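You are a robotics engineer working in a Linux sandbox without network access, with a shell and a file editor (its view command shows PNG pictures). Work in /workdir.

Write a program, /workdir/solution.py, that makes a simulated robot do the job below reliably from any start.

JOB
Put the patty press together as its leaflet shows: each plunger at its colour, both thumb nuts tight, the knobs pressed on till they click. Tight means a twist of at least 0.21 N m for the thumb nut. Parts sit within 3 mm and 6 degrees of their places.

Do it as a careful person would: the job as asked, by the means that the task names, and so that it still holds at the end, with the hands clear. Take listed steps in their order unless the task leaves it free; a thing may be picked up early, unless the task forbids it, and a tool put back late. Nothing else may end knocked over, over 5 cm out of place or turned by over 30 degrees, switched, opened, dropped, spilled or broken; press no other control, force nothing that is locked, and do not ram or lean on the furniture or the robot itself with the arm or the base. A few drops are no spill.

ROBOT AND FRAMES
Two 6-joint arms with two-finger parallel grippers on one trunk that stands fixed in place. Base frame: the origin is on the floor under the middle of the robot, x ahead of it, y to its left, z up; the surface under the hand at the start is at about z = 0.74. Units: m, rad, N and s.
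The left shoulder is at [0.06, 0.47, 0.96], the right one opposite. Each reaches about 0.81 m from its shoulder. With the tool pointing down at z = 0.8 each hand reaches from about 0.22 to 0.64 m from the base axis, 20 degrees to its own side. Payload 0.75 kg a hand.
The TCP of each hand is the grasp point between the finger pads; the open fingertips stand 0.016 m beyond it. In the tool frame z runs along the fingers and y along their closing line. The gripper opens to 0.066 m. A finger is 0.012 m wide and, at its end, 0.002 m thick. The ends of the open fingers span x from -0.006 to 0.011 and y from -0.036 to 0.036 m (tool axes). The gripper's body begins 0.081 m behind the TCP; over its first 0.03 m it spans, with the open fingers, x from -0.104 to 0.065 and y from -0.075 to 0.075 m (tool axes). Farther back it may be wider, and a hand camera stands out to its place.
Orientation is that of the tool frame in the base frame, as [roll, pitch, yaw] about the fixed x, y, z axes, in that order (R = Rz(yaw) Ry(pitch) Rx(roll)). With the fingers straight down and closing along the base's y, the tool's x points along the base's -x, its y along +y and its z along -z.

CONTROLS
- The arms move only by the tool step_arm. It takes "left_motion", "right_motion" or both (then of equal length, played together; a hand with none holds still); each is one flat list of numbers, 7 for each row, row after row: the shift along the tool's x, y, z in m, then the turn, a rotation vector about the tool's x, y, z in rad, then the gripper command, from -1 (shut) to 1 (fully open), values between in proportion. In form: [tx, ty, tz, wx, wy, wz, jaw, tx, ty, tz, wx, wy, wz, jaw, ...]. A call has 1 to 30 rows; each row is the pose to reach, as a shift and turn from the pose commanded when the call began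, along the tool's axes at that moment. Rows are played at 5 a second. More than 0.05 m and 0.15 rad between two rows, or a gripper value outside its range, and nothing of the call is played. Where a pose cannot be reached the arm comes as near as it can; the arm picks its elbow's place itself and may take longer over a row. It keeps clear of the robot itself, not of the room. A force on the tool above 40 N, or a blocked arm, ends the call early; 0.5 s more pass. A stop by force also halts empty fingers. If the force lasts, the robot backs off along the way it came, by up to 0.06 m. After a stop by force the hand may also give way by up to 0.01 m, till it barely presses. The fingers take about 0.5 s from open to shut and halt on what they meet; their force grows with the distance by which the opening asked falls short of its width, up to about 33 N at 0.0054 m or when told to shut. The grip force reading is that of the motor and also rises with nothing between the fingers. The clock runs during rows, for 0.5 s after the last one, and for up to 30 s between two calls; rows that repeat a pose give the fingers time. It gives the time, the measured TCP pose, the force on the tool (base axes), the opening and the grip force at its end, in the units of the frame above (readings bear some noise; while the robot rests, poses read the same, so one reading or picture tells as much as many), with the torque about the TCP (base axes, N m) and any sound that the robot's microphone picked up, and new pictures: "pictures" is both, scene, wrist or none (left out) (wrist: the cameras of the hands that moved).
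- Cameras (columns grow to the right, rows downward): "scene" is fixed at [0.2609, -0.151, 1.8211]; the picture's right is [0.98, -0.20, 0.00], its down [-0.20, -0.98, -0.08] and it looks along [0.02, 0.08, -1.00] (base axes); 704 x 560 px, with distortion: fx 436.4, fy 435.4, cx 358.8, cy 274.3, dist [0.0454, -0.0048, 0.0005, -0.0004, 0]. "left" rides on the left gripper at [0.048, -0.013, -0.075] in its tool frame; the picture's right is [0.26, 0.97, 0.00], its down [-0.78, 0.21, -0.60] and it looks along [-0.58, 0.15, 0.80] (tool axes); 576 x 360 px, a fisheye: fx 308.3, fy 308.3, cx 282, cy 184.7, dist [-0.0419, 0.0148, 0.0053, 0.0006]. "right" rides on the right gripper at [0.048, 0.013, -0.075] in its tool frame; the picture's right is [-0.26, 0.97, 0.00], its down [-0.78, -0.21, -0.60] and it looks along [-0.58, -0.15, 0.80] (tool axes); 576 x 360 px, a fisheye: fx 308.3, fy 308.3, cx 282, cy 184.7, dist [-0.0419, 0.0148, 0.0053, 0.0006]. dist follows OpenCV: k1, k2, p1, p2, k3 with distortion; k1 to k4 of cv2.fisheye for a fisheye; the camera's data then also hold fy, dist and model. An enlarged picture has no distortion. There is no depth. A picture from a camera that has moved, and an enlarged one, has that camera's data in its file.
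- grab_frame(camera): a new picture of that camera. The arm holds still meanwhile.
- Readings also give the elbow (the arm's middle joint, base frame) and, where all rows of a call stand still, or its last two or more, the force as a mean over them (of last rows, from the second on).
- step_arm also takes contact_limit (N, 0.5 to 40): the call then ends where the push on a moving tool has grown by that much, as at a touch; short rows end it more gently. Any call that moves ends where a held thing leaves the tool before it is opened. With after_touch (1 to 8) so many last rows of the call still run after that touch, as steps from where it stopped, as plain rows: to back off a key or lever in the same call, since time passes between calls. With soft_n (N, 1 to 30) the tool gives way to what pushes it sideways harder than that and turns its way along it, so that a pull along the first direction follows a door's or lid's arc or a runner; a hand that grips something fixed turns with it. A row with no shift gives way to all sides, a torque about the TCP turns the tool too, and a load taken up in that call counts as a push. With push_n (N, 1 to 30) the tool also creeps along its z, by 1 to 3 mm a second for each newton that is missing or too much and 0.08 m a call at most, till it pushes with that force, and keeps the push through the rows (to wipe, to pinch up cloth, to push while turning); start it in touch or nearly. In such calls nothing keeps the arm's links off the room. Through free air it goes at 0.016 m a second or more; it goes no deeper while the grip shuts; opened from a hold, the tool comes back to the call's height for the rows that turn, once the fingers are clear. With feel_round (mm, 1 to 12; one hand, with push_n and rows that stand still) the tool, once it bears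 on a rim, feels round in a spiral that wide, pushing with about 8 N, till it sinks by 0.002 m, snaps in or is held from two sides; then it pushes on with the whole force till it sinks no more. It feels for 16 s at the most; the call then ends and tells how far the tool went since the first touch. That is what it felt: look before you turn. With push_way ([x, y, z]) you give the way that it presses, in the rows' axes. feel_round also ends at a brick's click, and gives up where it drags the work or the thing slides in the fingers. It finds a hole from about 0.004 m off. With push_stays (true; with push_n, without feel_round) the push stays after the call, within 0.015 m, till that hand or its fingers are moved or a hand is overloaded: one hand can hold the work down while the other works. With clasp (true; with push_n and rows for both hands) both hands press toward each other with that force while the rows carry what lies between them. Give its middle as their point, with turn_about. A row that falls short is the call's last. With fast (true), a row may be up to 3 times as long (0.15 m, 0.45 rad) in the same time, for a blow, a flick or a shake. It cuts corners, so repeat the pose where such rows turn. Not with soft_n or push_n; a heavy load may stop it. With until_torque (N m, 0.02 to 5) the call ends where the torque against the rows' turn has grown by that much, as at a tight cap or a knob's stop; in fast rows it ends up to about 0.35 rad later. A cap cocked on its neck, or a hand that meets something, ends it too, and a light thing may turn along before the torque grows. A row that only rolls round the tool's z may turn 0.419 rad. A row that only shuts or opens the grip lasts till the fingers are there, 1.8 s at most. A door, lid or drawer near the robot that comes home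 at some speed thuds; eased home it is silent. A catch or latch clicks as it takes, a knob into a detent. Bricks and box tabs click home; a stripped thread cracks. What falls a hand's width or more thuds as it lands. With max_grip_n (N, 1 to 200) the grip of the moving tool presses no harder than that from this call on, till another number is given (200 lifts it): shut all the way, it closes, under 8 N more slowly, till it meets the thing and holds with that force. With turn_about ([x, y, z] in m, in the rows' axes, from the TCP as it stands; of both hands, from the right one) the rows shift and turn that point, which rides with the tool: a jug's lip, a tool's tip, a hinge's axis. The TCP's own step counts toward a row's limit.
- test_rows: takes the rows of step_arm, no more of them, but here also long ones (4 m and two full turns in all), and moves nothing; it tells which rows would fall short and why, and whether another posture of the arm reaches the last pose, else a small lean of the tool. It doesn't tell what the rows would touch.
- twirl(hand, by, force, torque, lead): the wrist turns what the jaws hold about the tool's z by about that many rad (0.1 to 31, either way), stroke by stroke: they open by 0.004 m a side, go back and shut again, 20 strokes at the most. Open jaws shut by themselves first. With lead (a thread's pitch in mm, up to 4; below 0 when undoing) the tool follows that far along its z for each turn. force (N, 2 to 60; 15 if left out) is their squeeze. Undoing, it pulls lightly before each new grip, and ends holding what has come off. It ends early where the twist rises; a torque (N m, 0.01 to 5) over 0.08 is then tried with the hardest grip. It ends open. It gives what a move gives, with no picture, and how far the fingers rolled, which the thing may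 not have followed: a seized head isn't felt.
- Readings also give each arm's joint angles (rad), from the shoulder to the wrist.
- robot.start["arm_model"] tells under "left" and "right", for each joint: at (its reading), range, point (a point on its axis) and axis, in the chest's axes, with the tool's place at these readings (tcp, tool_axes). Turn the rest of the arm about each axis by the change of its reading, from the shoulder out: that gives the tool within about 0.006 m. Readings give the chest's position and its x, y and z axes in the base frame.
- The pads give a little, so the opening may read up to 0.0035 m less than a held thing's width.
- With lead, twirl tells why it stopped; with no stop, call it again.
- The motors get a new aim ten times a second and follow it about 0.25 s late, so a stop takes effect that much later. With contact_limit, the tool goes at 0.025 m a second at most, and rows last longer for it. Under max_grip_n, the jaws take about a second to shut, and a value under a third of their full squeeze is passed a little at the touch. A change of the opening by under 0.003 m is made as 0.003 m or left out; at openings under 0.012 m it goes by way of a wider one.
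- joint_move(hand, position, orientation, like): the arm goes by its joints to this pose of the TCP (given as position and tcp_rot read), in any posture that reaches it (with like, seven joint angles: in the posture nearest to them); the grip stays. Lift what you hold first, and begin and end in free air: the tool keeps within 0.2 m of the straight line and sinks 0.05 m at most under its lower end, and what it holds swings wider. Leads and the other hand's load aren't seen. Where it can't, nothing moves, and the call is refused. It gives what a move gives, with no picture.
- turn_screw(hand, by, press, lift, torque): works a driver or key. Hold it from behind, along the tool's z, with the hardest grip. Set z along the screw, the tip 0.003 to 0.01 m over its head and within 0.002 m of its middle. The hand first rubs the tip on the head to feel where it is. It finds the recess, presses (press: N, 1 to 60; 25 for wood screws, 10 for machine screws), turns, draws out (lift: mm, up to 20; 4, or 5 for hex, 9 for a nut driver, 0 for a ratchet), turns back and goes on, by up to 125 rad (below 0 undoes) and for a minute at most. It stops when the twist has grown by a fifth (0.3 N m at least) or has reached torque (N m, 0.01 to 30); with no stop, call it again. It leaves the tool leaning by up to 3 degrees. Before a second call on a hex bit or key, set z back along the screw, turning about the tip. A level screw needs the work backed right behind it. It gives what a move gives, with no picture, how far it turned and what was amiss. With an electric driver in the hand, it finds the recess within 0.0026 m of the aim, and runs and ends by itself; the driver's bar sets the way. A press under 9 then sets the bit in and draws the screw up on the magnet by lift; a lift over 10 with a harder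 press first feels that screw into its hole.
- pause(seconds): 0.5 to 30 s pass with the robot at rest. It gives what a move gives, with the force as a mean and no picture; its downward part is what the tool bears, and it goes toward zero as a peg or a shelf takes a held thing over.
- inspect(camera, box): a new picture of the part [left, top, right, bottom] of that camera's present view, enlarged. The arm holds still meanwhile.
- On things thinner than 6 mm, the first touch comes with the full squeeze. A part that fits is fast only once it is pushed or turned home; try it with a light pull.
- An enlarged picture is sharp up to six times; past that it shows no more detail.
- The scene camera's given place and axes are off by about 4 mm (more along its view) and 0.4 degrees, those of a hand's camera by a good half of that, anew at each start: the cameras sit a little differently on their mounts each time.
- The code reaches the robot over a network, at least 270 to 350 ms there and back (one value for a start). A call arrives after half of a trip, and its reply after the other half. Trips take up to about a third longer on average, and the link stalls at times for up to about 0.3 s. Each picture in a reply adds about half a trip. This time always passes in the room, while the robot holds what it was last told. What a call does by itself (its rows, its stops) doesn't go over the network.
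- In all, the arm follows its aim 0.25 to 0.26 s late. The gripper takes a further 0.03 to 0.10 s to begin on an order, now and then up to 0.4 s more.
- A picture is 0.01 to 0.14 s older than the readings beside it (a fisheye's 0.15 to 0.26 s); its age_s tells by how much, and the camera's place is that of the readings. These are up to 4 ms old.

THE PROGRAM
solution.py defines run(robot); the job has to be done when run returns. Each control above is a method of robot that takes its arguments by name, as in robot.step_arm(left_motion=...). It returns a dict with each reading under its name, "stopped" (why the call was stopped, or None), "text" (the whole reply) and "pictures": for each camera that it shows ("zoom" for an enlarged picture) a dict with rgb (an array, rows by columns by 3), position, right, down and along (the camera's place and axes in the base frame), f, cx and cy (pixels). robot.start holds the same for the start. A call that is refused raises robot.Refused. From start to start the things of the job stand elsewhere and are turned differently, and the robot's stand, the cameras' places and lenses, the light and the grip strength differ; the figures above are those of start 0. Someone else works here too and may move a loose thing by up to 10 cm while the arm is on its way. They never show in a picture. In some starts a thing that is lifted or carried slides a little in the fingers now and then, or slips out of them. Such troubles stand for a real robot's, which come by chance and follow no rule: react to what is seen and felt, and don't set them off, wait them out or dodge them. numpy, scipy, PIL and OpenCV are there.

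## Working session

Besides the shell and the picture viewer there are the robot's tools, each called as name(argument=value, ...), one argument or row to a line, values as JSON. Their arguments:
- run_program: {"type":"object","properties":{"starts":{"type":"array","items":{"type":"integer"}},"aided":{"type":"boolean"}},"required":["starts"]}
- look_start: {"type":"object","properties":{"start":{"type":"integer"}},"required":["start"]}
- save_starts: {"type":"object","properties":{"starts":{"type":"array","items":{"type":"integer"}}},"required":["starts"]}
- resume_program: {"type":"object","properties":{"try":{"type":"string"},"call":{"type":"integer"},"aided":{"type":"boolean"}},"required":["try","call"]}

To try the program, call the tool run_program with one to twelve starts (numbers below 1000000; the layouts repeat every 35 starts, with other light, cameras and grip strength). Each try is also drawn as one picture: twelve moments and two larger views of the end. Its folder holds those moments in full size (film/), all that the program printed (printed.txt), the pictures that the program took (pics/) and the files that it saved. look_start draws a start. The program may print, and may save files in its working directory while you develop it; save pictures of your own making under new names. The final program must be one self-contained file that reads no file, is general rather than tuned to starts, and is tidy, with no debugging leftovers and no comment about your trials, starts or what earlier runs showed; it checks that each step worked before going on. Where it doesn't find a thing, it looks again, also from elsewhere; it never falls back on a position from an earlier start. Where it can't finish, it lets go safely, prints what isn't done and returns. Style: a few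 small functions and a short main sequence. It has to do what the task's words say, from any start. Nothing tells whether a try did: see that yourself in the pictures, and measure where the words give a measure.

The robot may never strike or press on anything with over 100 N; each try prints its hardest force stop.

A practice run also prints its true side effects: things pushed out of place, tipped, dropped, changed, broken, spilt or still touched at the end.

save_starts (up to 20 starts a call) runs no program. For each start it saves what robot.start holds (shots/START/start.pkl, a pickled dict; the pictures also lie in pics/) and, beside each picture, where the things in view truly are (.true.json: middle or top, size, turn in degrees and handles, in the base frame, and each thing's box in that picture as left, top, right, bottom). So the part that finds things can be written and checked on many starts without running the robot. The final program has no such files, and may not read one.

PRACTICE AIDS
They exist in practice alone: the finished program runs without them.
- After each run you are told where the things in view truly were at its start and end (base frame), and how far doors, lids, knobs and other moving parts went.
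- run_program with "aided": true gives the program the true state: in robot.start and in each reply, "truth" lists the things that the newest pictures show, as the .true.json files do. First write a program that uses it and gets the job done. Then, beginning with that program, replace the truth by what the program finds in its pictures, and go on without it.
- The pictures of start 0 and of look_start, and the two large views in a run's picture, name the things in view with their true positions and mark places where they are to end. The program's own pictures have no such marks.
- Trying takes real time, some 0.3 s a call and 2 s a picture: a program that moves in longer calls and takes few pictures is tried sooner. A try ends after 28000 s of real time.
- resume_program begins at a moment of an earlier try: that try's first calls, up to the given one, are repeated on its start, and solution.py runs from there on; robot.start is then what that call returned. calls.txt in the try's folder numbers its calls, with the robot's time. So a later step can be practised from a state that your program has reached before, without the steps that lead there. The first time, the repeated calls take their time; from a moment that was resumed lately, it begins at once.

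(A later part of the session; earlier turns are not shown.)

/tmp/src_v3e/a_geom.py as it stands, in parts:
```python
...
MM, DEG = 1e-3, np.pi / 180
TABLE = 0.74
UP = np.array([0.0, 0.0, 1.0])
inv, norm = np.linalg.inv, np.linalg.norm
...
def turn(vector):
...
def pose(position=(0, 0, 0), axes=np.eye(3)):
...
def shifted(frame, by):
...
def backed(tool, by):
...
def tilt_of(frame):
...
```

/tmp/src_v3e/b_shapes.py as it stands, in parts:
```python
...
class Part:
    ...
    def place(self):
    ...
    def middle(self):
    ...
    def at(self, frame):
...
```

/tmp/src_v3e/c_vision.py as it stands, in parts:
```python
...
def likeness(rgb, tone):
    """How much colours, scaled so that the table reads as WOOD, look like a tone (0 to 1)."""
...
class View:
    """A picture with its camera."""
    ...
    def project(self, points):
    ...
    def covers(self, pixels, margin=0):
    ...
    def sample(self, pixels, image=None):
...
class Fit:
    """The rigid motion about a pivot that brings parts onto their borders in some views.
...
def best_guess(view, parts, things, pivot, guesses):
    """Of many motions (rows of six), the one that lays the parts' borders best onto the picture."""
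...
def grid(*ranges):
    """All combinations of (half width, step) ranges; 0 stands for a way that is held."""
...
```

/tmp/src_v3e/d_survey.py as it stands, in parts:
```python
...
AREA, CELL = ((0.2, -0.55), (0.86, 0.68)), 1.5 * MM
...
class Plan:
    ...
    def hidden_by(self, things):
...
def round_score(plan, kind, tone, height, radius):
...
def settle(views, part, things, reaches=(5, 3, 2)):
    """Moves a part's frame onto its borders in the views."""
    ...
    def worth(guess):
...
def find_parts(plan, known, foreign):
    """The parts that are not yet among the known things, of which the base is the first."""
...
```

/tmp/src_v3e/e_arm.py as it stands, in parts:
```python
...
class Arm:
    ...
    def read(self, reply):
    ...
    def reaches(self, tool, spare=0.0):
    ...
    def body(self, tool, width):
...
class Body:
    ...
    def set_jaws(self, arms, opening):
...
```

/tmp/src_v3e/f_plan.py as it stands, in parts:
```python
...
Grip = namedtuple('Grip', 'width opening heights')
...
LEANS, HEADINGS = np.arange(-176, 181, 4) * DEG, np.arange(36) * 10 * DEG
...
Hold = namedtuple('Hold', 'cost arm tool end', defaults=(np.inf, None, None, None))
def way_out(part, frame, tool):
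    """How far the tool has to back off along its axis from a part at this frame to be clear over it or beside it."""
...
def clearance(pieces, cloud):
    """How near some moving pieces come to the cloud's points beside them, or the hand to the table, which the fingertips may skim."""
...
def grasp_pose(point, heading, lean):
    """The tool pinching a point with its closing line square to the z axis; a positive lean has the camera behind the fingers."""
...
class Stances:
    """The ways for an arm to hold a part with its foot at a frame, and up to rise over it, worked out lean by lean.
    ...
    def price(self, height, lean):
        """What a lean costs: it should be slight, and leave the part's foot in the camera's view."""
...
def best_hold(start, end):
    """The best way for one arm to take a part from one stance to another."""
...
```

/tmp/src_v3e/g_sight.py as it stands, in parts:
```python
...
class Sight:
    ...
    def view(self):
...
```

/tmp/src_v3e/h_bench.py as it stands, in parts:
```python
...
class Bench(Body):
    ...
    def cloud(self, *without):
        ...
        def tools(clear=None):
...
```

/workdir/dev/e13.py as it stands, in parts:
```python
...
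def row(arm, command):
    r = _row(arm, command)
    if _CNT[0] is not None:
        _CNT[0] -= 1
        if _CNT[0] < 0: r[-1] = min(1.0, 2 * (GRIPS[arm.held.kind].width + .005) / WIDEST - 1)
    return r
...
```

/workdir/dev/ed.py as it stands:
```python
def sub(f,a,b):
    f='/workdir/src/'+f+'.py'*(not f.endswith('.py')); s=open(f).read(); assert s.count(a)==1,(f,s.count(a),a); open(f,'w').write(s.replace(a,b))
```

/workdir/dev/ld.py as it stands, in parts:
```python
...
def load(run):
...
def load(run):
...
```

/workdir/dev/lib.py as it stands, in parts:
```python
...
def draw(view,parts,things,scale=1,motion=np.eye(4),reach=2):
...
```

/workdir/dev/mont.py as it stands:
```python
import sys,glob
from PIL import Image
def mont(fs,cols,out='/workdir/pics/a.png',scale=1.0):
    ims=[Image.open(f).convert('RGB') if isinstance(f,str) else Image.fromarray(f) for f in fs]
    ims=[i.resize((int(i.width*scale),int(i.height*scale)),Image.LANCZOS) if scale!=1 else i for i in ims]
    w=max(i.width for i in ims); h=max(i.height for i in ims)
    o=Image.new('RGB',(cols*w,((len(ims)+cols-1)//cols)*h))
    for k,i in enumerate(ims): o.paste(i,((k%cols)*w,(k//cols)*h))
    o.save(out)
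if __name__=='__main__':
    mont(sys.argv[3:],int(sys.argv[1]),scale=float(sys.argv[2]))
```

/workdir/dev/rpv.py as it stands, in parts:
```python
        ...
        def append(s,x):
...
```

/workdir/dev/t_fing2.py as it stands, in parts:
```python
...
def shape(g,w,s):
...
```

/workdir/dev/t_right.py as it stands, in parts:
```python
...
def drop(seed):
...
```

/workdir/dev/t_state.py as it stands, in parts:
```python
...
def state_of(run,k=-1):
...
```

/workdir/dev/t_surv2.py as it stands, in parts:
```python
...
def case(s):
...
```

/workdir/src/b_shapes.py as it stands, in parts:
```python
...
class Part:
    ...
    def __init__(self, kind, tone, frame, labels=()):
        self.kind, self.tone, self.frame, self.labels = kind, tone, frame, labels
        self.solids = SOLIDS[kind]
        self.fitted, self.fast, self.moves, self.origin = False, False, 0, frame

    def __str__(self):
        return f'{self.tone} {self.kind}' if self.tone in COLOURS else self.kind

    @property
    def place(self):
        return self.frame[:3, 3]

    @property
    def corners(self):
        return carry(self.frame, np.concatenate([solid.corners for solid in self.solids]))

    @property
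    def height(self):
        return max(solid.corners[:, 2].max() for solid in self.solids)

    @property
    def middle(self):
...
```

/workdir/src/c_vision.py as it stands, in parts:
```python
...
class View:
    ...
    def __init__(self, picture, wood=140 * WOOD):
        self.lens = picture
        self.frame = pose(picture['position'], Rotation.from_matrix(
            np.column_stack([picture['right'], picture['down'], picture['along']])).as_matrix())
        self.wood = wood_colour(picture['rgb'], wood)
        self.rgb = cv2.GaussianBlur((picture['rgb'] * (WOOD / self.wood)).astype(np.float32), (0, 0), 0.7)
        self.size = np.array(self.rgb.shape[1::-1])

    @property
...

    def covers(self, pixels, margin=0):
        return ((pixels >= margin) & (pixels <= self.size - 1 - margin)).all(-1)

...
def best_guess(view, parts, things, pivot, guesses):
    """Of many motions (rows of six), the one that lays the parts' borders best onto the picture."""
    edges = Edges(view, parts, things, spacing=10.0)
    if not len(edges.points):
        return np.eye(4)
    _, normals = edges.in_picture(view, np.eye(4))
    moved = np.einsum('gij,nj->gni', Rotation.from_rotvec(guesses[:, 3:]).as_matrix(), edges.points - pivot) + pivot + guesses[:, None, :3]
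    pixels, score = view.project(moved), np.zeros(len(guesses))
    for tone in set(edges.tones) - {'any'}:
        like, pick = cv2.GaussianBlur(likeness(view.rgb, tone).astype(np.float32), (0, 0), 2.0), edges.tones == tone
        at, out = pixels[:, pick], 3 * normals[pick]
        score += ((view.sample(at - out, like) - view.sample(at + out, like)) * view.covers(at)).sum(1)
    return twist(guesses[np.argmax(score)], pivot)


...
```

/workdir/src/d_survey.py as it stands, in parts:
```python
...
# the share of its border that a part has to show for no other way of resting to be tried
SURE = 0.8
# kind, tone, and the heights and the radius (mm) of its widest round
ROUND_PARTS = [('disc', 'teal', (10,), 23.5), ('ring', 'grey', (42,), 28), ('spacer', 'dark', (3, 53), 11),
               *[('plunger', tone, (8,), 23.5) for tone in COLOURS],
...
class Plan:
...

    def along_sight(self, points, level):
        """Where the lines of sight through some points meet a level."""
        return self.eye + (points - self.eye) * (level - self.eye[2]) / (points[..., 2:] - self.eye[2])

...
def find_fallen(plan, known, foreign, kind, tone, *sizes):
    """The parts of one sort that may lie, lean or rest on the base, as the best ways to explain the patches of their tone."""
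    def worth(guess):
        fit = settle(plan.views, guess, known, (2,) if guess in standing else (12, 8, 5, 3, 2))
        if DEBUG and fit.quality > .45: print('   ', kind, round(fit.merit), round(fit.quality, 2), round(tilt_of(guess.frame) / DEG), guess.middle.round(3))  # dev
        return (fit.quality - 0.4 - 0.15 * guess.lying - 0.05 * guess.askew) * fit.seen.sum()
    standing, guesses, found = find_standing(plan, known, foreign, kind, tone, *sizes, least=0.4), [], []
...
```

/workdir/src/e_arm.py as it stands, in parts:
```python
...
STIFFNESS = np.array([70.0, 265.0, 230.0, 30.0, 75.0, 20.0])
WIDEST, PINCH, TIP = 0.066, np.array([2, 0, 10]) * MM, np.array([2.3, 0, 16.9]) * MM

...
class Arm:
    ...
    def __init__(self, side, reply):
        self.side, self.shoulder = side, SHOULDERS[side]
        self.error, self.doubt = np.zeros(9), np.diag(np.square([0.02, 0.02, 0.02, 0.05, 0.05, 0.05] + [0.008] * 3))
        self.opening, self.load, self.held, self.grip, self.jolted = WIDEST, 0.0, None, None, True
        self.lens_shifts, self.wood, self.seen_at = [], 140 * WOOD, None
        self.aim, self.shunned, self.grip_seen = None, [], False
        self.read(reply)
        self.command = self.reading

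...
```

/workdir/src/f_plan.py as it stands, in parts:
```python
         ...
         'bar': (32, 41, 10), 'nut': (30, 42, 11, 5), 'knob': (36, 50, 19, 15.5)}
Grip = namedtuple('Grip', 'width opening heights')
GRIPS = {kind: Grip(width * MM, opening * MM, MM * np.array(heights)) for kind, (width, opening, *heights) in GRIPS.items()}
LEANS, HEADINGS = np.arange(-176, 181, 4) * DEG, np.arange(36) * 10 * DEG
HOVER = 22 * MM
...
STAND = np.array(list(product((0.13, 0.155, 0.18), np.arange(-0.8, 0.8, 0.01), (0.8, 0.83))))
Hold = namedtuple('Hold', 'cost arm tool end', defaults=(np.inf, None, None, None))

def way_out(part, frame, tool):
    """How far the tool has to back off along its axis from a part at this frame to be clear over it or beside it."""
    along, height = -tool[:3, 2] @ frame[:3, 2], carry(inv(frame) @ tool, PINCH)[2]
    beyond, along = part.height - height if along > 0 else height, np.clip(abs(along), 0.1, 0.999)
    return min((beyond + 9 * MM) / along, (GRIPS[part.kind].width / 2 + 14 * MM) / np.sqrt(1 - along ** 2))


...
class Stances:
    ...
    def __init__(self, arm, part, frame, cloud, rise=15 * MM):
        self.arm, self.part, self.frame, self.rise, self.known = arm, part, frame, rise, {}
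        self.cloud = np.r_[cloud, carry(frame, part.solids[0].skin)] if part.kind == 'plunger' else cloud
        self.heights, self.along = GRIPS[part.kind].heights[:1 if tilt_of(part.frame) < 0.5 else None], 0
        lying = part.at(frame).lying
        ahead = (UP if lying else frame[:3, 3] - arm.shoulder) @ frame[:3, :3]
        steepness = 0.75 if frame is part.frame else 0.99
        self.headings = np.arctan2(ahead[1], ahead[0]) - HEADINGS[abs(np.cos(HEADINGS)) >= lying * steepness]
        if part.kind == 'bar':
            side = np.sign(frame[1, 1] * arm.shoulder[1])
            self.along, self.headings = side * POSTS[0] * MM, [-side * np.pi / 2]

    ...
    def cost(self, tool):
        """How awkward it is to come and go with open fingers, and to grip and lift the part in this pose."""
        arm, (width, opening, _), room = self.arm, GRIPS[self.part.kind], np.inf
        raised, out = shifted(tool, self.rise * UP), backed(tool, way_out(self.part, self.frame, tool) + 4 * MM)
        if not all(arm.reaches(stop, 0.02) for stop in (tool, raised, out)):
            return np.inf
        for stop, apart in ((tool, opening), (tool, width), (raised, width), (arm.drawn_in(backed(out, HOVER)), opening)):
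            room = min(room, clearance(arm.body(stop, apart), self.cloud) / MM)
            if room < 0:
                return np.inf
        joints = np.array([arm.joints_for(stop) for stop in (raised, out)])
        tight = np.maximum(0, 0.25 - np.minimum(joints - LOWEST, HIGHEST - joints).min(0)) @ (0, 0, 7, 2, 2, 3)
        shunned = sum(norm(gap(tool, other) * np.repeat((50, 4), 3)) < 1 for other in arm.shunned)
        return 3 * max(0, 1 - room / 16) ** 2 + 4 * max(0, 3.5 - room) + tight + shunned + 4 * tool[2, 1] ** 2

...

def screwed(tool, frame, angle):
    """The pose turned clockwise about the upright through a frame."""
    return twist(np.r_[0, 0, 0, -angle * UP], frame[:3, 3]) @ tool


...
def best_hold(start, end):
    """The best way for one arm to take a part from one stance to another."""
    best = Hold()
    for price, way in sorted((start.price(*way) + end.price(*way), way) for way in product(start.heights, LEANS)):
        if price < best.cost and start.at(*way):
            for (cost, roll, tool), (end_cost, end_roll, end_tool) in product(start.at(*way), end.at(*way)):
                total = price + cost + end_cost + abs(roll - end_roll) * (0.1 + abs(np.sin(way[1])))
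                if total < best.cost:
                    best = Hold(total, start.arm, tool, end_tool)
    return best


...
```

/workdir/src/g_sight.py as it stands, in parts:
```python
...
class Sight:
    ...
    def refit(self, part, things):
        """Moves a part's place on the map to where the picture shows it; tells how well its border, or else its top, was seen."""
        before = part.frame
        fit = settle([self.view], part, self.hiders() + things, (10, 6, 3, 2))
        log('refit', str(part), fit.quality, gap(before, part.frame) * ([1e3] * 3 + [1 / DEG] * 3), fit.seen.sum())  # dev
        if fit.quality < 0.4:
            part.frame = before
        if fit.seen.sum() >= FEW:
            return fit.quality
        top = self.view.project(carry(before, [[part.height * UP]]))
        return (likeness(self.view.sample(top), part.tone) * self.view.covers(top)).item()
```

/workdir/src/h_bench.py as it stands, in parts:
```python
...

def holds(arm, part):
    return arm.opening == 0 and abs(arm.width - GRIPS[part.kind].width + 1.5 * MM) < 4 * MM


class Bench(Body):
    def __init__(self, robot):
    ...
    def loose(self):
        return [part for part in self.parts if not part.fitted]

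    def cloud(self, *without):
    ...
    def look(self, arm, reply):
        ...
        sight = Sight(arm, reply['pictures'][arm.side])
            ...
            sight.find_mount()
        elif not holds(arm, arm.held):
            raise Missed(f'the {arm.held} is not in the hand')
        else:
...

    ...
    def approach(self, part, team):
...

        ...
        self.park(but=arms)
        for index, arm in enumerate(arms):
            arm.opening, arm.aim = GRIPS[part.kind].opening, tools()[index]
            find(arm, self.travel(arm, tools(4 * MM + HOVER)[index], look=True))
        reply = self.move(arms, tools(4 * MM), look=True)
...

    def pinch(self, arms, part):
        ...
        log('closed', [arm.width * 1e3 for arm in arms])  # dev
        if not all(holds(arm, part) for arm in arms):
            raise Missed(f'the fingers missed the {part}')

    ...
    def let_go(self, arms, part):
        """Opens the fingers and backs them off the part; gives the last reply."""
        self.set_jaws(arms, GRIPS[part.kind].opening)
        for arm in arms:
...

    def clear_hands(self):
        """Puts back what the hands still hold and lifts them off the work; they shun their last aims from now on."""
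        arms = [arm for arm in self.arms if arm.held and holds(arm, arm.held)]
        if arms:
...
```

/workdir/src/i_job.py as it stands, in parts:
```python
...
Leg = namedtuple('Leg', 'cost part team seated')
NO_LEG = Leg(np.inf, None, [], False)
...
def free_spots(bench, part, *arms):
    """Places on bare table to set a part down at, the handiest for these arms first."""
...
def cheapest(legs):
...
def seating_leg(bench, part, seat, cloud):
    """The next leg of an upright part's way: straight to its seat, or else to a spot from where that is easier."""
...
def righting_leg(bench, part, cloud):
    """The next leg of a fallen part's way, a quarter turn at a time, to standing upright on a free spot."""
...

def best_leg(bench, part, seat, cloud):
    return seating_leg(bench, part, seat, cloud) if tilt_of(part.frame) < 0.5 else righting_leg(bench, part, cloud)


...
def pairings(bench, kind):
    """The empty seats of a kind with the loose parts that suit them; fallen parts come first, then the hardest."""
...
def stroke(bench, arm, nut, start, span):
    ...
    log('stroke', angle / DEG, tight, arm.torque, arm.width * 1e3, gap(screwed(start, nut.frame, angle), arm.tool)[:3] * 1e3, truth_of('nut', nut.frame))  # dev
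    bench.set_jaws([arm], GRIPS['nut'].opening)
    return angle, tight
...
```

```bash
cd /workdir/dev; export OMP_NUM_THREADS=1; cat > t_cam.py <<'E'
exec(open('lib.py').read())
import pickle,os
rows=[]
for d in sorted(glob.glob('/workdir/shots/*/start.pkl'),key=lambda d:int(d.split('/')[3])):
    st=pickle.load(open(d,'rb')); p=st['pictures']['scene']; k=int(d.split('/')[3])
    v=View(p); ray=np.array([.47,0,.74])-v.eye
    g=np.array([(x,y,.76) for x in np.arange(.28,.72,.02) for y in np.arange(-.4,.5,.02)])
    rows.append((np.arccos(-ray[2]/norm(ray))/DEG,k,v.eye,p['f'],v.covers(v.project(g)).mean(),p['rgb'].shape,p.get('model')))
print(len(rows))
for r in sorted(rows,key=lambda r:-r[0])[:16]: print(round(r[0]),r[1],r[2].round(2),round(r[3]),round(r[4],2),r[5],r[6])
print('cover',[(r[1],round(r[4],2)) for r in rows if r[4]<.99])
E
python t_cam.py
```

```text
80
23 121 [-0.12  0.01  2.1 ] 752 1.0 (560, 704, 3) radial
23 83 [0.03 0.09 1.78] 620 1.0 (560, 704, 3) radial
23 85 [-0.08 -0.06  2.03] 752 1.0 (560, 704, 3) radial
23 80 [ 0.11 -0.44  2.08] 691 1.0 (560, 704, 3) radial
23 107 [ 0.1  -0.43  2.1 ] 752 1.0 (560, 704, 3) radial
22 154 [0.13 0.24 1.79] 552 1.0 (560, 704, 3) radial
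21 78 [ 0.17 -0.27  1.77] 678 1.0 (560, 704, 3) radial
21 149 [-0.02  0.14  2.07] 752 1.0 (560, 704, 3) radial
21 124 [0.09 0.12 1.78] 501 1.0 (560, 704, 3) radial
21 73 [ 0.08 -0.05  1.79] 445 1.0 (560, 704, 3) radial
21 74 [ 0.1  -0.1   1.77] 577 1.0 (560, 704, 3) radial
21 155 [ 0.02 -0.2   2.05] 752 1.0 (560, 704, 3) radial
20 113 [ 0.3  -0.34  1.77] 546 1.0 (560, 704, 3) radial
20 123 [ 0.1  -0.07  1.77] 476 1.0 (560, 704, 3) radial
20 2 [ 0.12 -0.14  1.79] 502 1.0 (560, 704, 3) radial
20 145 [ 0.18 -0.24  1.79] 592 1.0 (560, 704, 3) radial
cover [(81, np.float64(0.98)), (116, np.float64(0.99)), (117, np.float64(0.98)), (152, np.float64(0.98))]
```

```bash
cd /workdir/dev; export OMP_NUM_THREADS=1; python - <<'E'
from ed import sub
sub('f_plan',"""Hold = namedtuple('Hold', 'cost arm tool end', defaults=(np.inf, None, None, None))""",
"""Hold = namedtuple('Hold', 'cost arm tool end jaws', defaults=(np.inf, None, None, None, None))""")
sub('f_plan',"""Grip = namedtuple('Grip', 'width opening heights')
GRIPS = {kind: Grip(width * MM, opening * MM, MM * np.array(heights)) for kind, (width, opening, *heights) in GRIPS.items()}
""","""GRIPS = {kind: MM * np.array(sizes) for kind, sizes in GRIPS.items()}
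""")
sub('f_plan',"(GRIPS[part.kind].width / 2 + 14 * MM)","(GRIPS[part.kind][0] / 2 + 14 * MM)")
sub('f_plan',"""        self.heights, self.along = GRIPS[part.kind].heights[:1 if tilt_of(part.frame) < 0.5 else None], 0
""","""        self.jaws, self.along = Jaws(*GRIPS[part.kind][:2]), 0
        self.heights = GRIPS[part.kind][2:3 if part.upright else None]
""")
sub('f_plan',"arm, (width, opening, _), room = self.arm, GRIPS[self.part.kind], np.inf","arm, (width, opening), room = self.arm, self.jaws, np.inf")
sub('f_plan',"best = Hold(total, start.arm, tool, end_tool)","best = Hold(total, start.arm, tool, end_tool, start.jaws)")
sub('f_plan','''def screwed(tool, frame, angle):''','''class Endwise(Stances):
    """Stances that hold a lying spacer by its ends: where it is, or else anyhow turned over a spot."""

    def __init__(self, arm, part, cloud, spot=None):
        here = part.frame @ pose(part.height / 2 * UP, turn((0, -np.pi / 2, 0)))
        super().__init__(arm, part, here if spot is None else pose(spot + GRIPS[part.kind][0] / 2 * UP), cloud)
        self.jaws, self.heights = Jaws(part.height, WIDEST), [0]
        self.headings = (-np.pi / 2, np.pi / 2) if spot is None else self.headings


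def screwed(tool, frame, angle):''')
sub('e_arm',"""WIDEST, PINCH, TIP =""","""Jaws = namedtuple('Jaws', 'width opening')
WIDEST, PINCH, TIP =""")
sub('e_arm',"self.aim, self.shunned, self.grip_seen = None, [], False","self.aim, self.jaws, self.shunned, self.grip_seen = None, None, [], False")
sub('e_arm','''    @property
    def slack(self):''','''    @property
    def holding(self):
        return self.opening == 0 and abs(self.width - self.jaws.width + 1.5 * MM) < 4 * MM

    @property
    def slack(self):''')
sub('b_shapes','''    @property
    def lying(self):''','''    @property
    def upright(self):
        return tilt_of(self.frame) < 0.5

    @property
    def lying(self):''')
sub('h_bench','''def holds(arm, part):
    return arm.opening == 0 and abs(arm.width - GRIPS[part.kind].width + 1.5 * MM) < 4 * MM


''','')
sub('h_bench',"elif not holds(arm, arm.held):","elif not arm.holding:")
sub('h_bench',"if not all(holds(arm, part) for arm in arms):","if not all(arm.holding for arm in arms):")
sub('h_bench',"if arm.held and holds(arm, arm.held)]","if arm.held and arm.holding]")
sub('h_bench',"""        for index, arm in enumerate(arms):
            arm.opening, arm.aim = GRIPS[part.kind].opening, tools()[index]
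""","""        for index, (arm, hold) in enumerate(zip(arms, team)):
            arm.jaws, arm.opening, arm.aim = hold.jaws, hold.jaws.opening, tools()[index]
""")
sub('h_bench',"self.set_jaws(arms, GRIPS[part.kind].opening)","self.set_jaws(arms, arms[0].jaws.opening)")
sub('h_bench',"""[part for part in self.parts
                      if part.fitted or tilt_of(part.frame) < 0.5 and settle(""","""[part for part in self.parts if part.fitted or part.upright and settle(""")
sub('i_job',"bench.set_jaws([arm], GRIPS['nut'].opening)","bench.set_jaws([arm], arm.jaws.opening)")
sub('i_job','''def best_leg(bench, part, seat, cloud):
    return seating_leg(bench, part, seat, cloud) if tilt_of(part.frame) < 0.5 else righting_leg(bench, part, cloud)
''','''def endwise_leg(bench, part, cloud):
    """A leg that takes a lying spacer to a free spot, for a better hold there."""
    holds = [best_hold(Endwise(arm, part, cloud), Endwise(arm, part, cloud, spot))
             for arm in bench.arms for spot in free_spots(bench, part, arm)[:3]]
    return cheapest(Leg(hold.cost + 15, part, [hold], False) for hold in holds)


def best_leg(bench, part, seat, cloud):
    if part.upright:
        return seating_leg(bench, part, seat, cloud)
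    return cheapest([righting_leg(bench, part, cloud), endwise_leg(bench, part, cloud) if part.kind == 'spacer' else NO_LEG])
''')
E
sed -i 's/(GRIPS\[arm.held.kind\].width + .005)/(arm.jaws.width + .005)/' e13.py; grep -n "GRIPS" ../src/*.py e13.py | cut -c1-150
(for r in 43 45; do timeout 280 python t_state.py 027_start$r spacer; done > /tmp/r1.txt 2>&1 &); timeout 500 python t_state.py 027_start46 spacer; sleep 60; cat /tmp/r1.txt
```

```text
../src/f_plan.py:5:GRIPS = {'disc': (47, 62, 10.5, 4.5), 'ring': (56, 66, 29, 13), 'plunger': (12, 30, 50, 32, 72), 'spacer': (23, 37, 41, 14, 28),
../src/f_plan.py:7:GRIPS = {kind: MM * np.array(sizes) for kind, sizes in GRIPS.items()}
../src/f_plan.py:19:    return min((beyond + 9 * MM) / along, (GRIPS[part.kind][0] / 2 + 14 * MM) / np.sqrt(1 - along ** 2))
../src/f_plan.py:56:        self.jaws, self.along = Jaws(*GRIPS[part.kind][:2]), 0
../src/f_plan.py:57:        self.heights = GRIPS[part.kind][2:3 if part.upright else None]
../src/f_plan.py:102:        super().__init__(arm, part, here if spot is None else pose(spot + GRIPS[part.kind][0] / 2 * UP), cloud)
[('spacer', array([ 0.602, -0.066,  0.751]), array([0.97, 0.23, 0.  ]))] [0.5203 0.0338 0.74  ]
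027_start46 10s FAILED
[('spacer', array([ 0.586, -0.091,  0.751]), array([0.38, 0.92, 0.  ]))] [ 0.5079 -0.0704  0.74  ]
027_start43 4s FAILED
```

```bash
cd /workdir/dev; export OMP_NUM_THREADS=1; cat /tmp/r1.txt; cat > tmp1.py <<'E'
exec(open('t_state.py').read().split("if __name__")[0])
for run in ('027_start43','027_start46'):
    b=state_of(run); part=[p for p in b.loose if p.kind=='spacer'][0]; cloud=b.cloud(part)
    for arm in b.arms:
        for name,st in (('side',Stances(arm,part,part.frame,cloud)),('end',Endwise(arm,part,cloud))):
            res=[]
            for h in st.heights:
              for lean in LEANS:
                if st.price(h,lean)==np.inf: continue
                for hd in st.headings:
                    tool=st.frame@grasp_pose((0,0,h),hd,lean)
                    raised, out = shifted(tool, st.rise * UP), backed(tool, way_out(part, st.frame, tool) + 4 * MM)
                    r=[arm.reaches(s,.02) for s in (tool,raised,out)]
                    if r[0]:
                        pcs=arm.body(tool,st.jaws.opening)
                        res.append((all(r),round(clearance(pcs,cloud)*1e3),[round(clearance([p],cloud[:0])*1e3) for p in pcs],[round(clearance([p],cloud)*1e3) for p in pcs],round(180-tilt_of(tool)/DEG),round(np.arcsin(tool[2,1])/DEG),round(h*1e3)))
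            print(run,arm.side,name,len(res),sorted(res,reverse=True)[:3])
E
python tmp1.py
```

```text
[('spacer', array([ 0.586, -0.091,  0.751]), array([0.38, 0.92, 0.  ]))] [ 0.5079 -0.0704  0.74  ]
027_start43 4s FAILEDTraceback (most recent call last):
  File "/workdir/dev/tmp1.py", line 1, in <module>
    exec(open('t_state.py').read().split("if __name__")[0])
    ~~~~^^^^^^^^^^^^^^^^^^^^^^^^^^^^^^^^^^^^^^^^^^^^^^^^^^^
  File "<string>", line 1
    exec(open('t_plan.py').read().split("
                                        ^
SyntaxError: unterminated string literal (detected at line 1)
```

```bash
cd /workdir/dev; export OMP_NUM_THREADS=1; sed -i '1s/.*/from t_state import */' tmp1.py; python tmp1.py; cat /tmp/r1.txt
```

```text
027_start43 left side 0 []
027_start43 left end 0 []
027_start43 right side 368 [(True, -5, [22, 22, 40], [-5, 22, -2], 26, 0, 28), (True, -6, [25, 25, 40], [25, -6, -6], 26, 0, 28), (True, -6, [24, 24, 39], [24, -6, 0], 30, 0, 41)]
027_start43 right end 0 []
027_start46 left side 0 []
027_start46 left end 0 []
027_start46 right side 317 [(True, -8, [-1, 40, 40], [-1, -3, -8], 21, -10, 14), (True, -10, [-2, 40, 40], [-2, -6, -10], 24, -10, 14), (True, -11, [-3, 40, 40], [-3, 0, -11], 28, -10, 28)]
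027_start46 right end 0 []
[('spacer', array([ 0.586, -0.091,  0.751]), array([0.38, 0.92, 0.  ]))] [ 0.5079 -0.0704  0.74  ]
027_start43 4s FAILED
```

```bash
cd /workdir/dev; export OMP_NUM_THREADS=1; cat /tmp/r1.txt; cat > tmp2.py <<'E'
from t_state import *
import t_right
def cases():
    for run in ('027_start43','027_start45','027_start46'):
        b=state_of(run); yield run,b,[p for p in b.loose if p.kind=='spacer'][0]
    for seed in (27,69,75,81,105,111,129,141,8):
        k,b,kind,part,tilt=t_right.drop(seed)
        for other,seat in pairings(b,kind):
            if other is not part and kind=='spacer': other.frame,other.fitted=seat,True
        yield seed,b,part
if __name__=='__main__':
  for name,b,part in cases():
    cloud=b.cloud(part); out=[]
    out.append('end %.0f'%min(best_hold(*[Endwise(arm,part,cloud)]*2).cost for arm in b.arms))
    for skew in (-45,-25,25,45):
        best=np.inf
        for arm in b.arms:
            for h in GRIPS[part.kind][2:]:
                t=part.at(screwed(part.frame,part.frame@pose(h*UP),skew*DEG)); st=Stances(arm,t,t.frame,cloud); st.heights=[h]; st.jaws=Jaws(st.jaws.width,st.jaws.opening+abs(skew)*.35e-3)
                best=min(best,best_hold(st,st).cost)
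        out.append(f'{skew}:{best:.0f}')
    print(name,(part.middle-b.base.place)[:2].round(2),b.base.place[:2].round(2),part.frame[:2,2].round(1),*out,flush=True)
E
python tmp2.py
```

```text
[('spacer', array([ 0.586, -0.091,  0.751]), array([0.38, 0.92, 0.  ]))] [ 0.5079 -0.0704  0.74  ]
027_start43 4s FAILED
[('spacer', array([ 0.611, -0.124,  0.751]), array([-0.67,  0.74,  0.  ]))] [ 0.4628 -0.0273  0.74  ]
027_start45 122s sp*:24,20h28(1)>90 sp*:46,44h27(5)>0 sp:0,0h41(1)>0
027_start43 [ 0.08 -0.02] [ 0.51 -0.07] [0.4 0.9] end inf -45:inf -25:inf 25:inf 45:inf
027_start45 [ 0.15 -0.1 ] [ 0.46 -0.03] [-0.7  0.7] end 1 -45:3 -25:inf 25:inf 45:5
027_start46 [ 0.08 -0.1 ] [0.52 0.03] [1.  0.2] end inf -45:inf -25:inf 25:inf 45:inf
27 [ 0.13 -0.06] [ 0.47 -0.03] [ 0.3 -1. ] end 5 -45:inf -25:inf 25:3 45:2
69 [ 0.1  -0.05] [ 0.47 -0.03] [ 0.9 -0.4] end inf -45:inf -25:inf 25:inf 45:inf
75 [ 0.14 -0.13] [0.48 0.06] [ 0. -1.] end inf -45:inf -25:inf 25:6 45:4
81 [0.1  0.09] [ 0.47 -0.03] [-1. -0.] end 6 -45:inf -25:inf 25:5 45:3
105 [0.17 0.14] [ 0.47 -0.09] [0.3 1. ] end 5 -45:7 -25:inf 25:inf 45:inf
111 [0.09 0.07] [ 0.48 -0.03] [0.8 0.6] end inf -45:inf -25:inf 25:inf 45:inf
129 [ 0.08 -0.11] [0.52 0.02] [ 0.3 -1. ] end inf -45:inf -25:inf 25:9 45:29
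141 [-0.09 -0.03] [0.52 0.08] [-0.1 -1. ] end 3 -45:inf -25:30 25:inf 45:36
8 [ 0.14 -0.02] [0.52 0.03] [0. 1.] end inf -45:inf -25:inf 25:inf 45:inf
```

```bash
cd /workdir/dev; export OMP_NUM_THREADS=1; cat > tmp3.py <<'E'
from tmp2 import *
for name,b,part in cases():
    cloud=b.cloud(part); out=[]
    ax=part.frame[:3,2]*(1,1,0); ax/=norm(ax)
    for k in range(4):
        d=turn(UP*k*np.pi/2)@ax
        ext=((part.middle-part.corners)@d).max()
        p0=np.r_[(part.middle-d*(ext+.011))[:2],TABLE]
        res=[]
        for arm in b.arms:
            st=Stances(arm,part.at(pose(p0)),pose(p0),cloud); st.heights=[.0105]; st.jaws=Jaws(0,0); st.cloud=cloud
            res.append(best_hold(st,st).cost)
        if min(res)==np.inf: out.append('-'); continue
        o=f'{d[:2].round(1)}:{min(res):.0f}>'
        for L in (.04,.08):
            m=part.at(shifted(part.frame,d*L))
            if clearance([m],cloud)<0: o+='X '; break
            o+='%.0f '%min(best_hold(*[Stances(arm,m,m.frame,cloud)]*2).cost for arm in b.arms)
        out.append(o)
    print(name,(part.middle-b.base.place)[:2].round(2),*out,flush=True)
E
python tmp3.py
```

```text
027_start43 [ 0.08 -0.02] - [-0.9  0.4]:8>X  - -
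027_start45 [ 0.15 -0.1 ] [-0.7  0.7]:1>inf inf  [-0.7 -0.7]:2>4 1  [ 0.7 -0.7]:1>inf inf  [0.7 0.7]:1>inf inf 
027_start46 [ 0.08 -0.1 ] - [-0.2  1. ]:3>X  [-1.  -0.2]:6>X  [ 0.2 -1. ]:27>4 1 
27 [ 0.13 -0.06] [ 0.3 -1. ]:3>inf 22  [1.  0.3]:1>inf inf  [-0.3  1. ]:1>inf 16  [-1.  -0.3]:2>5 X 
69 [ 0.1  -0.05] - [0.4 0.9]:2>inf inf  [-0.9  0.4]:1>X  [-0.4 -0.9]:3>3 X 
75 [ 0.14 -0.13] [ 0. -1.]:4>inf 21  [1. 0.]:1>X  [-0.  1.]:1>inf inf  [-1. -0.]:6>5 X 
81 [0.1  0.09] [-1. -0.]:2>X  [ 0. -1.]:1>inf inf  [1. 0.]:5>inf inf  [-0.  1.]:3>3 0 
105 [0.17 0.14] [0.3 1. ]:6>inf inf  - [-0.3 -1. ]:3>inf inf  [ 1.  -0.3]:3>X 
111 [0.09 0.07] - [-0.6  0.8]:5>X  [-0.8 -0.6]:2>X  [ 0.6 -0.8]:4>inf inf 
129 [ 0.08 -0.11] - [1.  0.3]:5>inf inf  [-0.3  1. ]:1>inf X  [-1.  -0.3]:4>X 
141 [-0.09 -0.03] [-0.1 -1. ]:2>26 1  [ 1.  -0.1]:34>X  [0.1 1. ]:1>X  [-1.   0.1]:1>X 
8 [ 0.14 -0.02] [0.1 1. ]:7>inf 9  - [-0.1 -1. ]:6>inf inf  -
```

```bash
cd /workdir/dev; export OMP_NUM_THREADS=1; SURV=/tmp/surv_new.pkl python t_surv2.py 027_start41:162 | tail -22;  (SURV=/tmp/surv_new.pkl python t_surv2.py 0 > /tmp/r1.txt 2>&1 &); SURV=/tmp/surv_new.pkl python t_surv2.py 1; sleep 15; cat /tmp/r1.txt
```

```text
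ring grey [(0.93, 0.91)]
spacer dark [(1.0, 0.69), (0.98, 0.6), (0.18, 0.27), (0.17, 0.26), (0.05, 0.26)]
plunger red [(1.0, 0.91), (0.22, 0.39)]
plunger yellow [(0.84, 1.0), (0.19, 0.46), (0.15, 0.28)]
plunger green [(0.99, 0.92), (0.15, 0.42)]
knob red [(1.0, 0.99)]
knob yellow [(0.9, 0.9), (0.29, 0.5)]
knob green [(1.0, 0.96)]
nut brass [(1.0, 0.99), (0.99, 0.99), (0.12, 0.29), (0.11, 0.17)]
ring grey []
    ring -18 0.46 90 [0.397 0.051 0.768]
027_start41 162 16 8s BAD ring 21>0 e114 q0.93; bar 0>0 e3 q0.65
026_start36 11 17 19s ring 0>0 e1 q0.69; plunger 0>0 e1 q0.79
026_start38 11 17 6s 
026_start40 11 17 5s bar 0>0 e1 q0.68
027_start41 162 16 8s BAD ring 21>0 e114 q0.93; bar 0>0 e3 q0.65
027_start42 248 17 9s plunger 93>92 e2 q0.95
027_start42 1017 17 5s knob 64>65 e0 q0.99
027_start43 367 17 14s bar 0>0 e2 q0.60; spacer 90>90 e2 q1.00
027_start44 160 16 17s plunger 0>0 e1 q0.58; ring 90>90 e2 q0.88; bar 0>0 e3 q0.76; BAD knob 0>0 e133 q0.89
027_start44 934 17 3s knob 61>65 e1 q0.92
027_start45 300 17 9s plunger 102>102 e1 q0.98; bar 0>0 e3 q0.78
027_start45 470 17 17s bar 0>0 e2 q0.78; spacer 90>90 e3 q0.94
027_start46 361 17 18s bar 0>0 e0 q0.69; spacer 90>90 e1 q0.96
027_start47 252 17 12s plunger 102>102 e1 q0.97
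027_start47 436 17 9s spacer 73>76 e2 q0.83
027_start48 11 17 6s 
026_start35 11 17 17s ring 0>0 e2 q0.74; ring 0>0 e2 q0.73
026_start37 11 17 16s ring 0>0 e1 q0.76; bar 0>0 e1 q0.79
026_start39 11 17 18s ring 0>0 e1 q0.79
027_start41 11 17 6s 
027_start42 11 17 19s ring 0>0 e3 q0.75
027_start42 276 17 11s plunger 102>102 e2 q0.92
027_start43 11 17 16s ring 0>0 e2 q0.73; ring 0>0 e2 q0.79; bar 0>0 e1 q0.61
027_start44 11 16 50s plunger 0>0 e2 q0.61; plunger 0>0 e2 q0.67; bar 0>0 e2 q0.74; BAD knob 0>0 e134 q0.90
027_start44 187 16 13s plunger 0>0 e0 q0.63; ring 90>90 e1 q0.87; bar 0>0 e3 q0.77; BAD knob 0>0 e134 q0.87
027_start45 11 17 6s bar 0>0 e3 q0.77
```

```bash
cd /workdir/dev; export OMP_NUM_THREADS=1; python - <<'E'
from ed import sub
sub('b_shapes',"PROPPED = {'plunger': (93, 110), 'spacer': (76,)}","PROPPED = {'disc': (18,), 'ring': (18,), 'plunger': (93, 110), 'spacer': (76,)}")
E
SURV=/tmp/surv_new.pkl python t_surv2.py 027_start41:162 | tail -12; cat > tmp4.py <<'E'
import os; os.environ['SURV']='/tmp/surv_new.pkl'
exec(open('t_surv2.py').read().split("if __name__=='__main__':\n    if ':'")[0])
s=[s for s in S if s['run']=='027_start41' and s['n']==162][0]
plan,known,fo=case(s); P=find_parts(plan,known,fo); known=known+[p for p in P if norm(p.middle-(.395,.065,.77))>.03]
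i,j=((np.array([.395,.065])-plan.xy[0,0])/CELL).astype(int); sl=np.s_[i-50:i+50,j-50:j+50]
ims=[]
plan.likeness('grey',0); plan.likeness('grey',42)
g=lambda a:np.repeat((255*np.clip(a[sl]*1.,0,1)).astype(np.uint8)[...,None],3,2)
ims=[(np.clip(plan.levels[0][sl],0,1.5)*170).astype(np.uint8),g(plan.likeness('grey',0)),g(plan.likeness('hole',0)),g(plan.hidden_by(known)),g(~plan.wood),g(round_score(plan,'ring','grey',42,28)*3)]
mont(ims,3,scale=3)
E
python tmp4.py
```

```text
ring grey [(0.93, 0.91)]
spacer dark [(1.0, 0.69), (0.98, 0.6), (0.18, 0.27), (0.17, 0.26), (0.05, 0.26)]
plunger red [(1.0, 0.91), (0.22, 0.39)]
plunger yellow [(0.84, 1.0), (0.19, 0.46), (0.15, 0.28)]
plunger green [(0.99, 0.92), (0.15, 0.42)]
knob red [(1.0, 0.99)]
knob yellow [(0.9, 0.9), (0.29, 0.5)]
knob green [(1.0, 0.96)]
nut brass [(1.0, 0.99), (0.99, 0.99), (0.12, 0.29), (0.11, 0.17)]
ring grey []
    ring -18 0.46 90 [0.397 0.051 0.768]
027_start41 162 16 15s BAD ring 21>0 e114 q0.93; bar 0>0 e3 q0.65
```

View /workdir/pics/a.png

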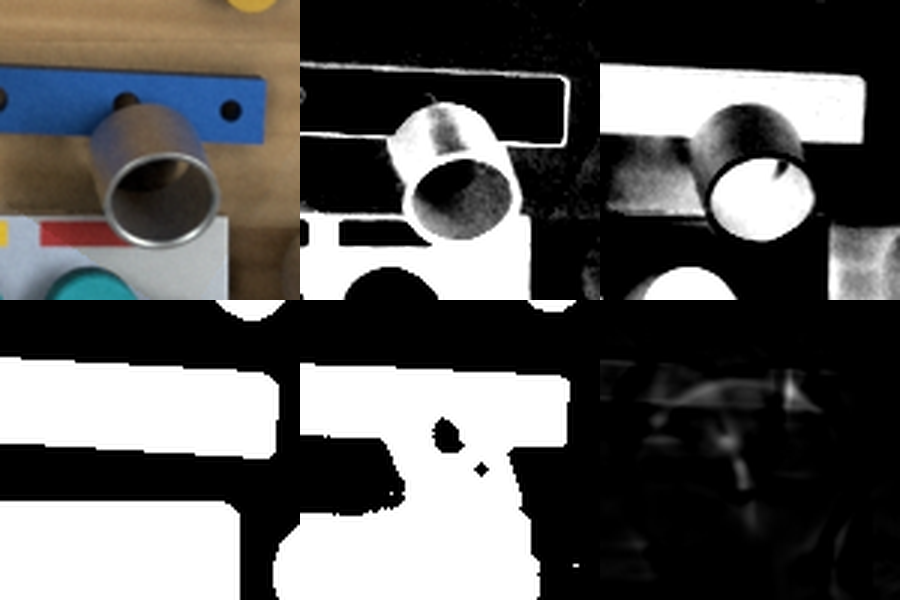

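```bash
cd /workdir/dev; export OMP_NUM_THREADS=1; python - <<'E'
from ed import sub
sub('d_survey','''    def worth(guess):
        fit = settle(''','''    def worth(guess):
        if guess not in standing:
            guess.frame = best_guess(plan.view_of(guess), [guess], known + [guess], guess.place, NEARBY) @ guess.frame
        fit = settle(''')
sub('d_survey','''    def along_sight(self''','''    def view_of(self, part):
        return min(self.views, key=lambda view: abs(view.project(part.middle) / view.size - 0.5).max())

    def along_sight(self''')
sub('d_survey','''SURE = 0.8
''','''SURE = 0.8
NEARBY = grid(*[(15 * MM, 1.5 * MM)] * 2, 0, 0, 0, 0)
''')
sub('c_vision','''    pixels, score = view.project(moved), np.zeros(len(guesses))
''','''    pixels, score = view.project(moved), -norm(guesses, axis=1)
''')
sub('c_vision','''        like, pick = cv2.GaussianBlur(likeness(view.rgb, tone).astype(np.float32), (0, 0), 2.0), edges.tones == tone
''','''        like, pick = view.likeness(tone), edges.tones == tone
''')
sub('c_vision','''        self.size = np.array(self.rgb.shape[1::-1])
''','''        self.size, self.tones = np.array(self.rgb.shape[1::-1]), {}
''')
sub('c_vision','''    def covers(self, pixels''','''    def likeness(self, tone):
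        if tone not in self.tones:
            self.tones[tone] = cv2.GaussianBlur(likeness(self.rgb, tone).astype(np.float32), (0, 0), 2.0)
        return self.tones[tone]

    def covers(self, pixels''')
sub('g_sight',"return (likeness(self.view.sample(top), part.tone) * self.view.covers(top)).item()","return (self.view.sample(top, self.view.likeness(part.tone)) * self.view.covers(top)).item()")
E
SURV=/tmp/surv_new.pkl python t_surv2.py 027_start41:162 | tail -22
```

```text
ring grey [(0.93, 0.91)]
spacer dark [(1.0, 0.69), (0.98, 0.6), (0.18, 0.27), (0.17, 0.26), (0.05, 0.26)]
plunger red [(1.0, 0.91), (0.22, 0.39)]
plunger yellow [(0.84, 1.0), (0.19, 0.46), (0.15, 0.28)]
plunger green [(0.99, 0.92), (0.15, 0.42)]
knob red [(1.0, 0.99)]
knob yellow [(0.9, 0.9), (0.29, 0.5)]
knob green [(1.0, 0.96)]
nut brass [(1.0, 0.99), (0.99, 0.99), (0.12, 0.29), (0.11, 0.17)]
ring grey []
    ring -18 0.46 90 [0.397 0.051 0.768]
    ring 58 0.66 21 [0.399 0.058 0.768]
    ring 54 0.65 21 [0.399 0.058 0.768]
    ring 62 0.67 20 [0.399 0.057 0.768]
    ring 58 0.66 19 [0.399 0.057 0.768]
    ring 41 0.61 18 [0.4   0.056 0.769]
027_start41 162 17 11s ring 21>20 e2 q0.65; bar 0>0 e3 q0.72
```

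```bash
cd /workdir/dev; export OMP_NUM_THREADS=1; (for f in new old; do SURV=/tmp/surv_$f.pkl python t_surv2.py 0; done > /tmp/r1.txt 2>&1; touch /tmp/r1.done) & for f in new old; do SURV=/tmp/surv_$f.pkl python t_surv2.py 1; done > /tmp/r2.txt 2>&1; wait; cat /tmp/r1.txt /tmp/r2.txt | wc -l; cat /tmp/r1.txt /tmp/r2.txt | grep -v " 17 [0-9]*s [^B]*$" | cut -c1-200; cat /tmp/r1.txt /tmp/r2.txt | awk '{s+=$4} END {print s/NR}'
```

```text
Still running in the background as job /tmp/bash_jobs.1000/6fc1b140a2fd (pid 14304).
```

```bash
cat /tmp/bash_jobs.1000/6fc1b140a2fd/stdout; cd /workdir/dev; cat e11.py | head -30; grep -n "MISSED\|survey 1" ../runs/027_start45/log.txt | tail -6 | cut -c1-160
```

```text
78
027_start44 11 17 55s plunger 0>0 e2 q0.61; plunger 0>0 e2 q0.67; bar 0>0 e2 q0.74; BAD knob 0>0 e134 q0.90
027_start44 187 16 20s plunger 0>0 e0 q0.63; ring 90>90 e1 q0.87; bar 0>0 e3 q0.77; BAD knob 0>0 e134 q0.87
027_start44 160 16 26s plunger 0>0 e1 q0.58; ring 90>90 e2 q0.88; bar 0>0 e3 q0.76; BAD knob 0>0 e133 q0.89
020_start6 71 17 9s BAD disc 90>25 e11 q1.00; ring 0>0 e1 q0.79
025_start17 41 17 5s BAD disc 19>0 e7 q0.97
17.4231
def topple_leg(b,part,tilt):
    legs=[]; cloud=b.cloud(part)
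    for arm in b.arms:
        start=Stances(arm,part,part.frame,cloud)
        for spot in free_spots(b,part,arm)[:5] if best_hold(start,start).arm else ():
            for yaw in HEADINGS[::3 if tilt<180 else 36]:
                t=part.resting(tilt,yaw,spot)
                if clearance([t],cloud)>.01:
                    h=best_hold(start,Stances(arm,part,t.frame,cloud)); legs.append(Leg(h.cost,part,[h],False))
    return cheapest(legs)
def true_near(kind,p):
    return truth_of(kind,pose(carry(p.frame,p.height/2*UP)))
def redetect(b,part):
    b.parts.remove(part); note('expect',_things([part])); old=list(b.parts); b.survey()
    new=[p for p in b.parts if p not in old and (p.kind,p.tone)==(part.kind,part.tone)]
    log('EXPECT',str(part),tilt_of(part.frame)/DEG,part.place*1e3,part.frame[:3,2],true_near(part.kind,part))
    for p in new: log('   FOUND',tilt_of(p.frame)/DEG,p.place*1e3,p.frame[:3,2])
    if new: return new[0]
    b.parts.append(part); return part
def run(robot):
    robot=Rec(robot); b=Bench(robot); b.survey()
    seed=int(abs(b.base.place[1])*1e4); arm=b.arms[1]
    if HANDS:
        whole=View(robot.grab_frame(camera='scene')['pictures']['scene'])
        for roll in (0,90,-90,150):
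            t=grasp_pose(np.array([.56,-.25,1.17]),.45,85*DEG)@pose(axes=turn(UP*roll*DEG)); b.joint_move(arm,t); b.set_jaws([arm],.066 if roll else .03)
            px=np.clip(whole.project(carry(t,box_shape((-110,110),(-110,110),(-290,30)))),0,whole.size)
            robot.inspect(camera='scene',box=np.r_[px.min(0),px.max(0)].astype(int).tolist()); note('hand',arm.reading,arm.width)
        b.joint_move(arm,b.rest_pose(arm))
    b.find_feet()
446:447 survey 17 [0.46 -0.03 0.74] []
461:457 MISSED dev drop
464:470 survey 17 [0.46 -0.03 0.74] [[spacer 89.93 [629.02 -144.34 751.46]]]
497:494 MISSED no way was found to bring a spacer to its place
500:507 survey 17 [0.46 -0.03 0.74] [[spacer 89.92 [629.03 -144.33 751.45]]]
502:507 MISSED no way was found to bring a spacer to its place
```

```bash
cd /workdir/dev; export OMP_NUM_THREADS=1; SURV=/tmp/surv_new.pkl python t_surv2.py 027_start44:11 | grep -v "^ *plunger" | tail -32 | cut -c1-150
```

```text
disc teal [(0.91, 0.71), (0.9, 0.69), (0.88, 0.69)]
ring grey [(0.95, 0.94), (0.94, 0.92), (0.93, 0.59), (0.07, 0.18)]
spacer dark [(0.99, 0.57), (0.98, 0.55), (0.17, 0.29), (0.19, 0.25), (0.13, 0.31), (0.14, 0.26)]
knob red [(0.22, 0.38), (0.08, 0.55), (0.16, 0.19), (0.09, 0.15)]
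knob yellow [(0.92, 0.72), (0.27, 0.42), (0.13, 0.6), (0.08, 0.58), (0.07, 0.48)]
knob green [(0.99, 0.77), (0.26, 0.22), (0.06, 0.31)]
nut brass [(0.93, 0.72), (0.85, 0.68), (0.24, 0.45), (0.15, 0.35), (0.06, 0.28), (0.04, 0.36)]
knob red [(0.08, 0.55), (0.13, 0.19), (0.09, 0.15)]
    knob -8 0.46 65 [ 0.728 -0.134  0.756]
027_start44 11 17 55s plunger 0>0 e2 q0.61; plunger 0>0 e2 q0.67; bar 0>0 e2 q0.74; BAD knob 0>0 e134 q0.90
```

```bash
cd /workdir/dev; export OMP_NUM_THREADS=1; cat > tmp4.py <<'E'
import os; os.environ['SURV']='/tmp/surv_new.pkl'
exec(open('t_surv2.py').read().split("if __name__=='__main__':\n    if ':'")[0])
s=[s for s in S if s['run']=='027_start44' and s['n']==11][0]
plan,known,fo=case(s); P=find_parts(plan,known,fo)
ims=[]
for p in P:
    if p.kind in('knob','plunger'):
        f=Fit(plan.views,[p],known+P,p.place.copy(),[0]*6,(2,))
        print(p,p.middle.round(3),round(tilt_of(p.frame)/DEG),f.quality,f.seen)
        v=plan.view_of(p); im=draw(v,[p],known+P,1); c=v.project(p.middle).astype(int); im=np.pad(im,((170,170),(170,170),(0,0))); ims.append(im[c[1]:c[1]+340,c[0]:c[0]+340].copy())
mont(ims,3,scale=1)
E
python tmp4.py
```

```text
green plunger [ 0.524 -0.221  0.792] 0 0.995732135507603 [344]
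yellow knob [ 0.474 -0.329  0.753] 0 0.8969017502508665 [57]
green knob [ 0.599 -0.306  0.753] 0 0.991304347826087 [115]
red plunger [ 0.409 -0.212  0.792] 0 0.6109923980065755 [175]
yellow plunger [ 0.308 -0.177  0.792] 0 0.6689552609455641 [173]
red knob [ 0.738 -0.125  0.753] 180 0.4446324070574896 [87]
```

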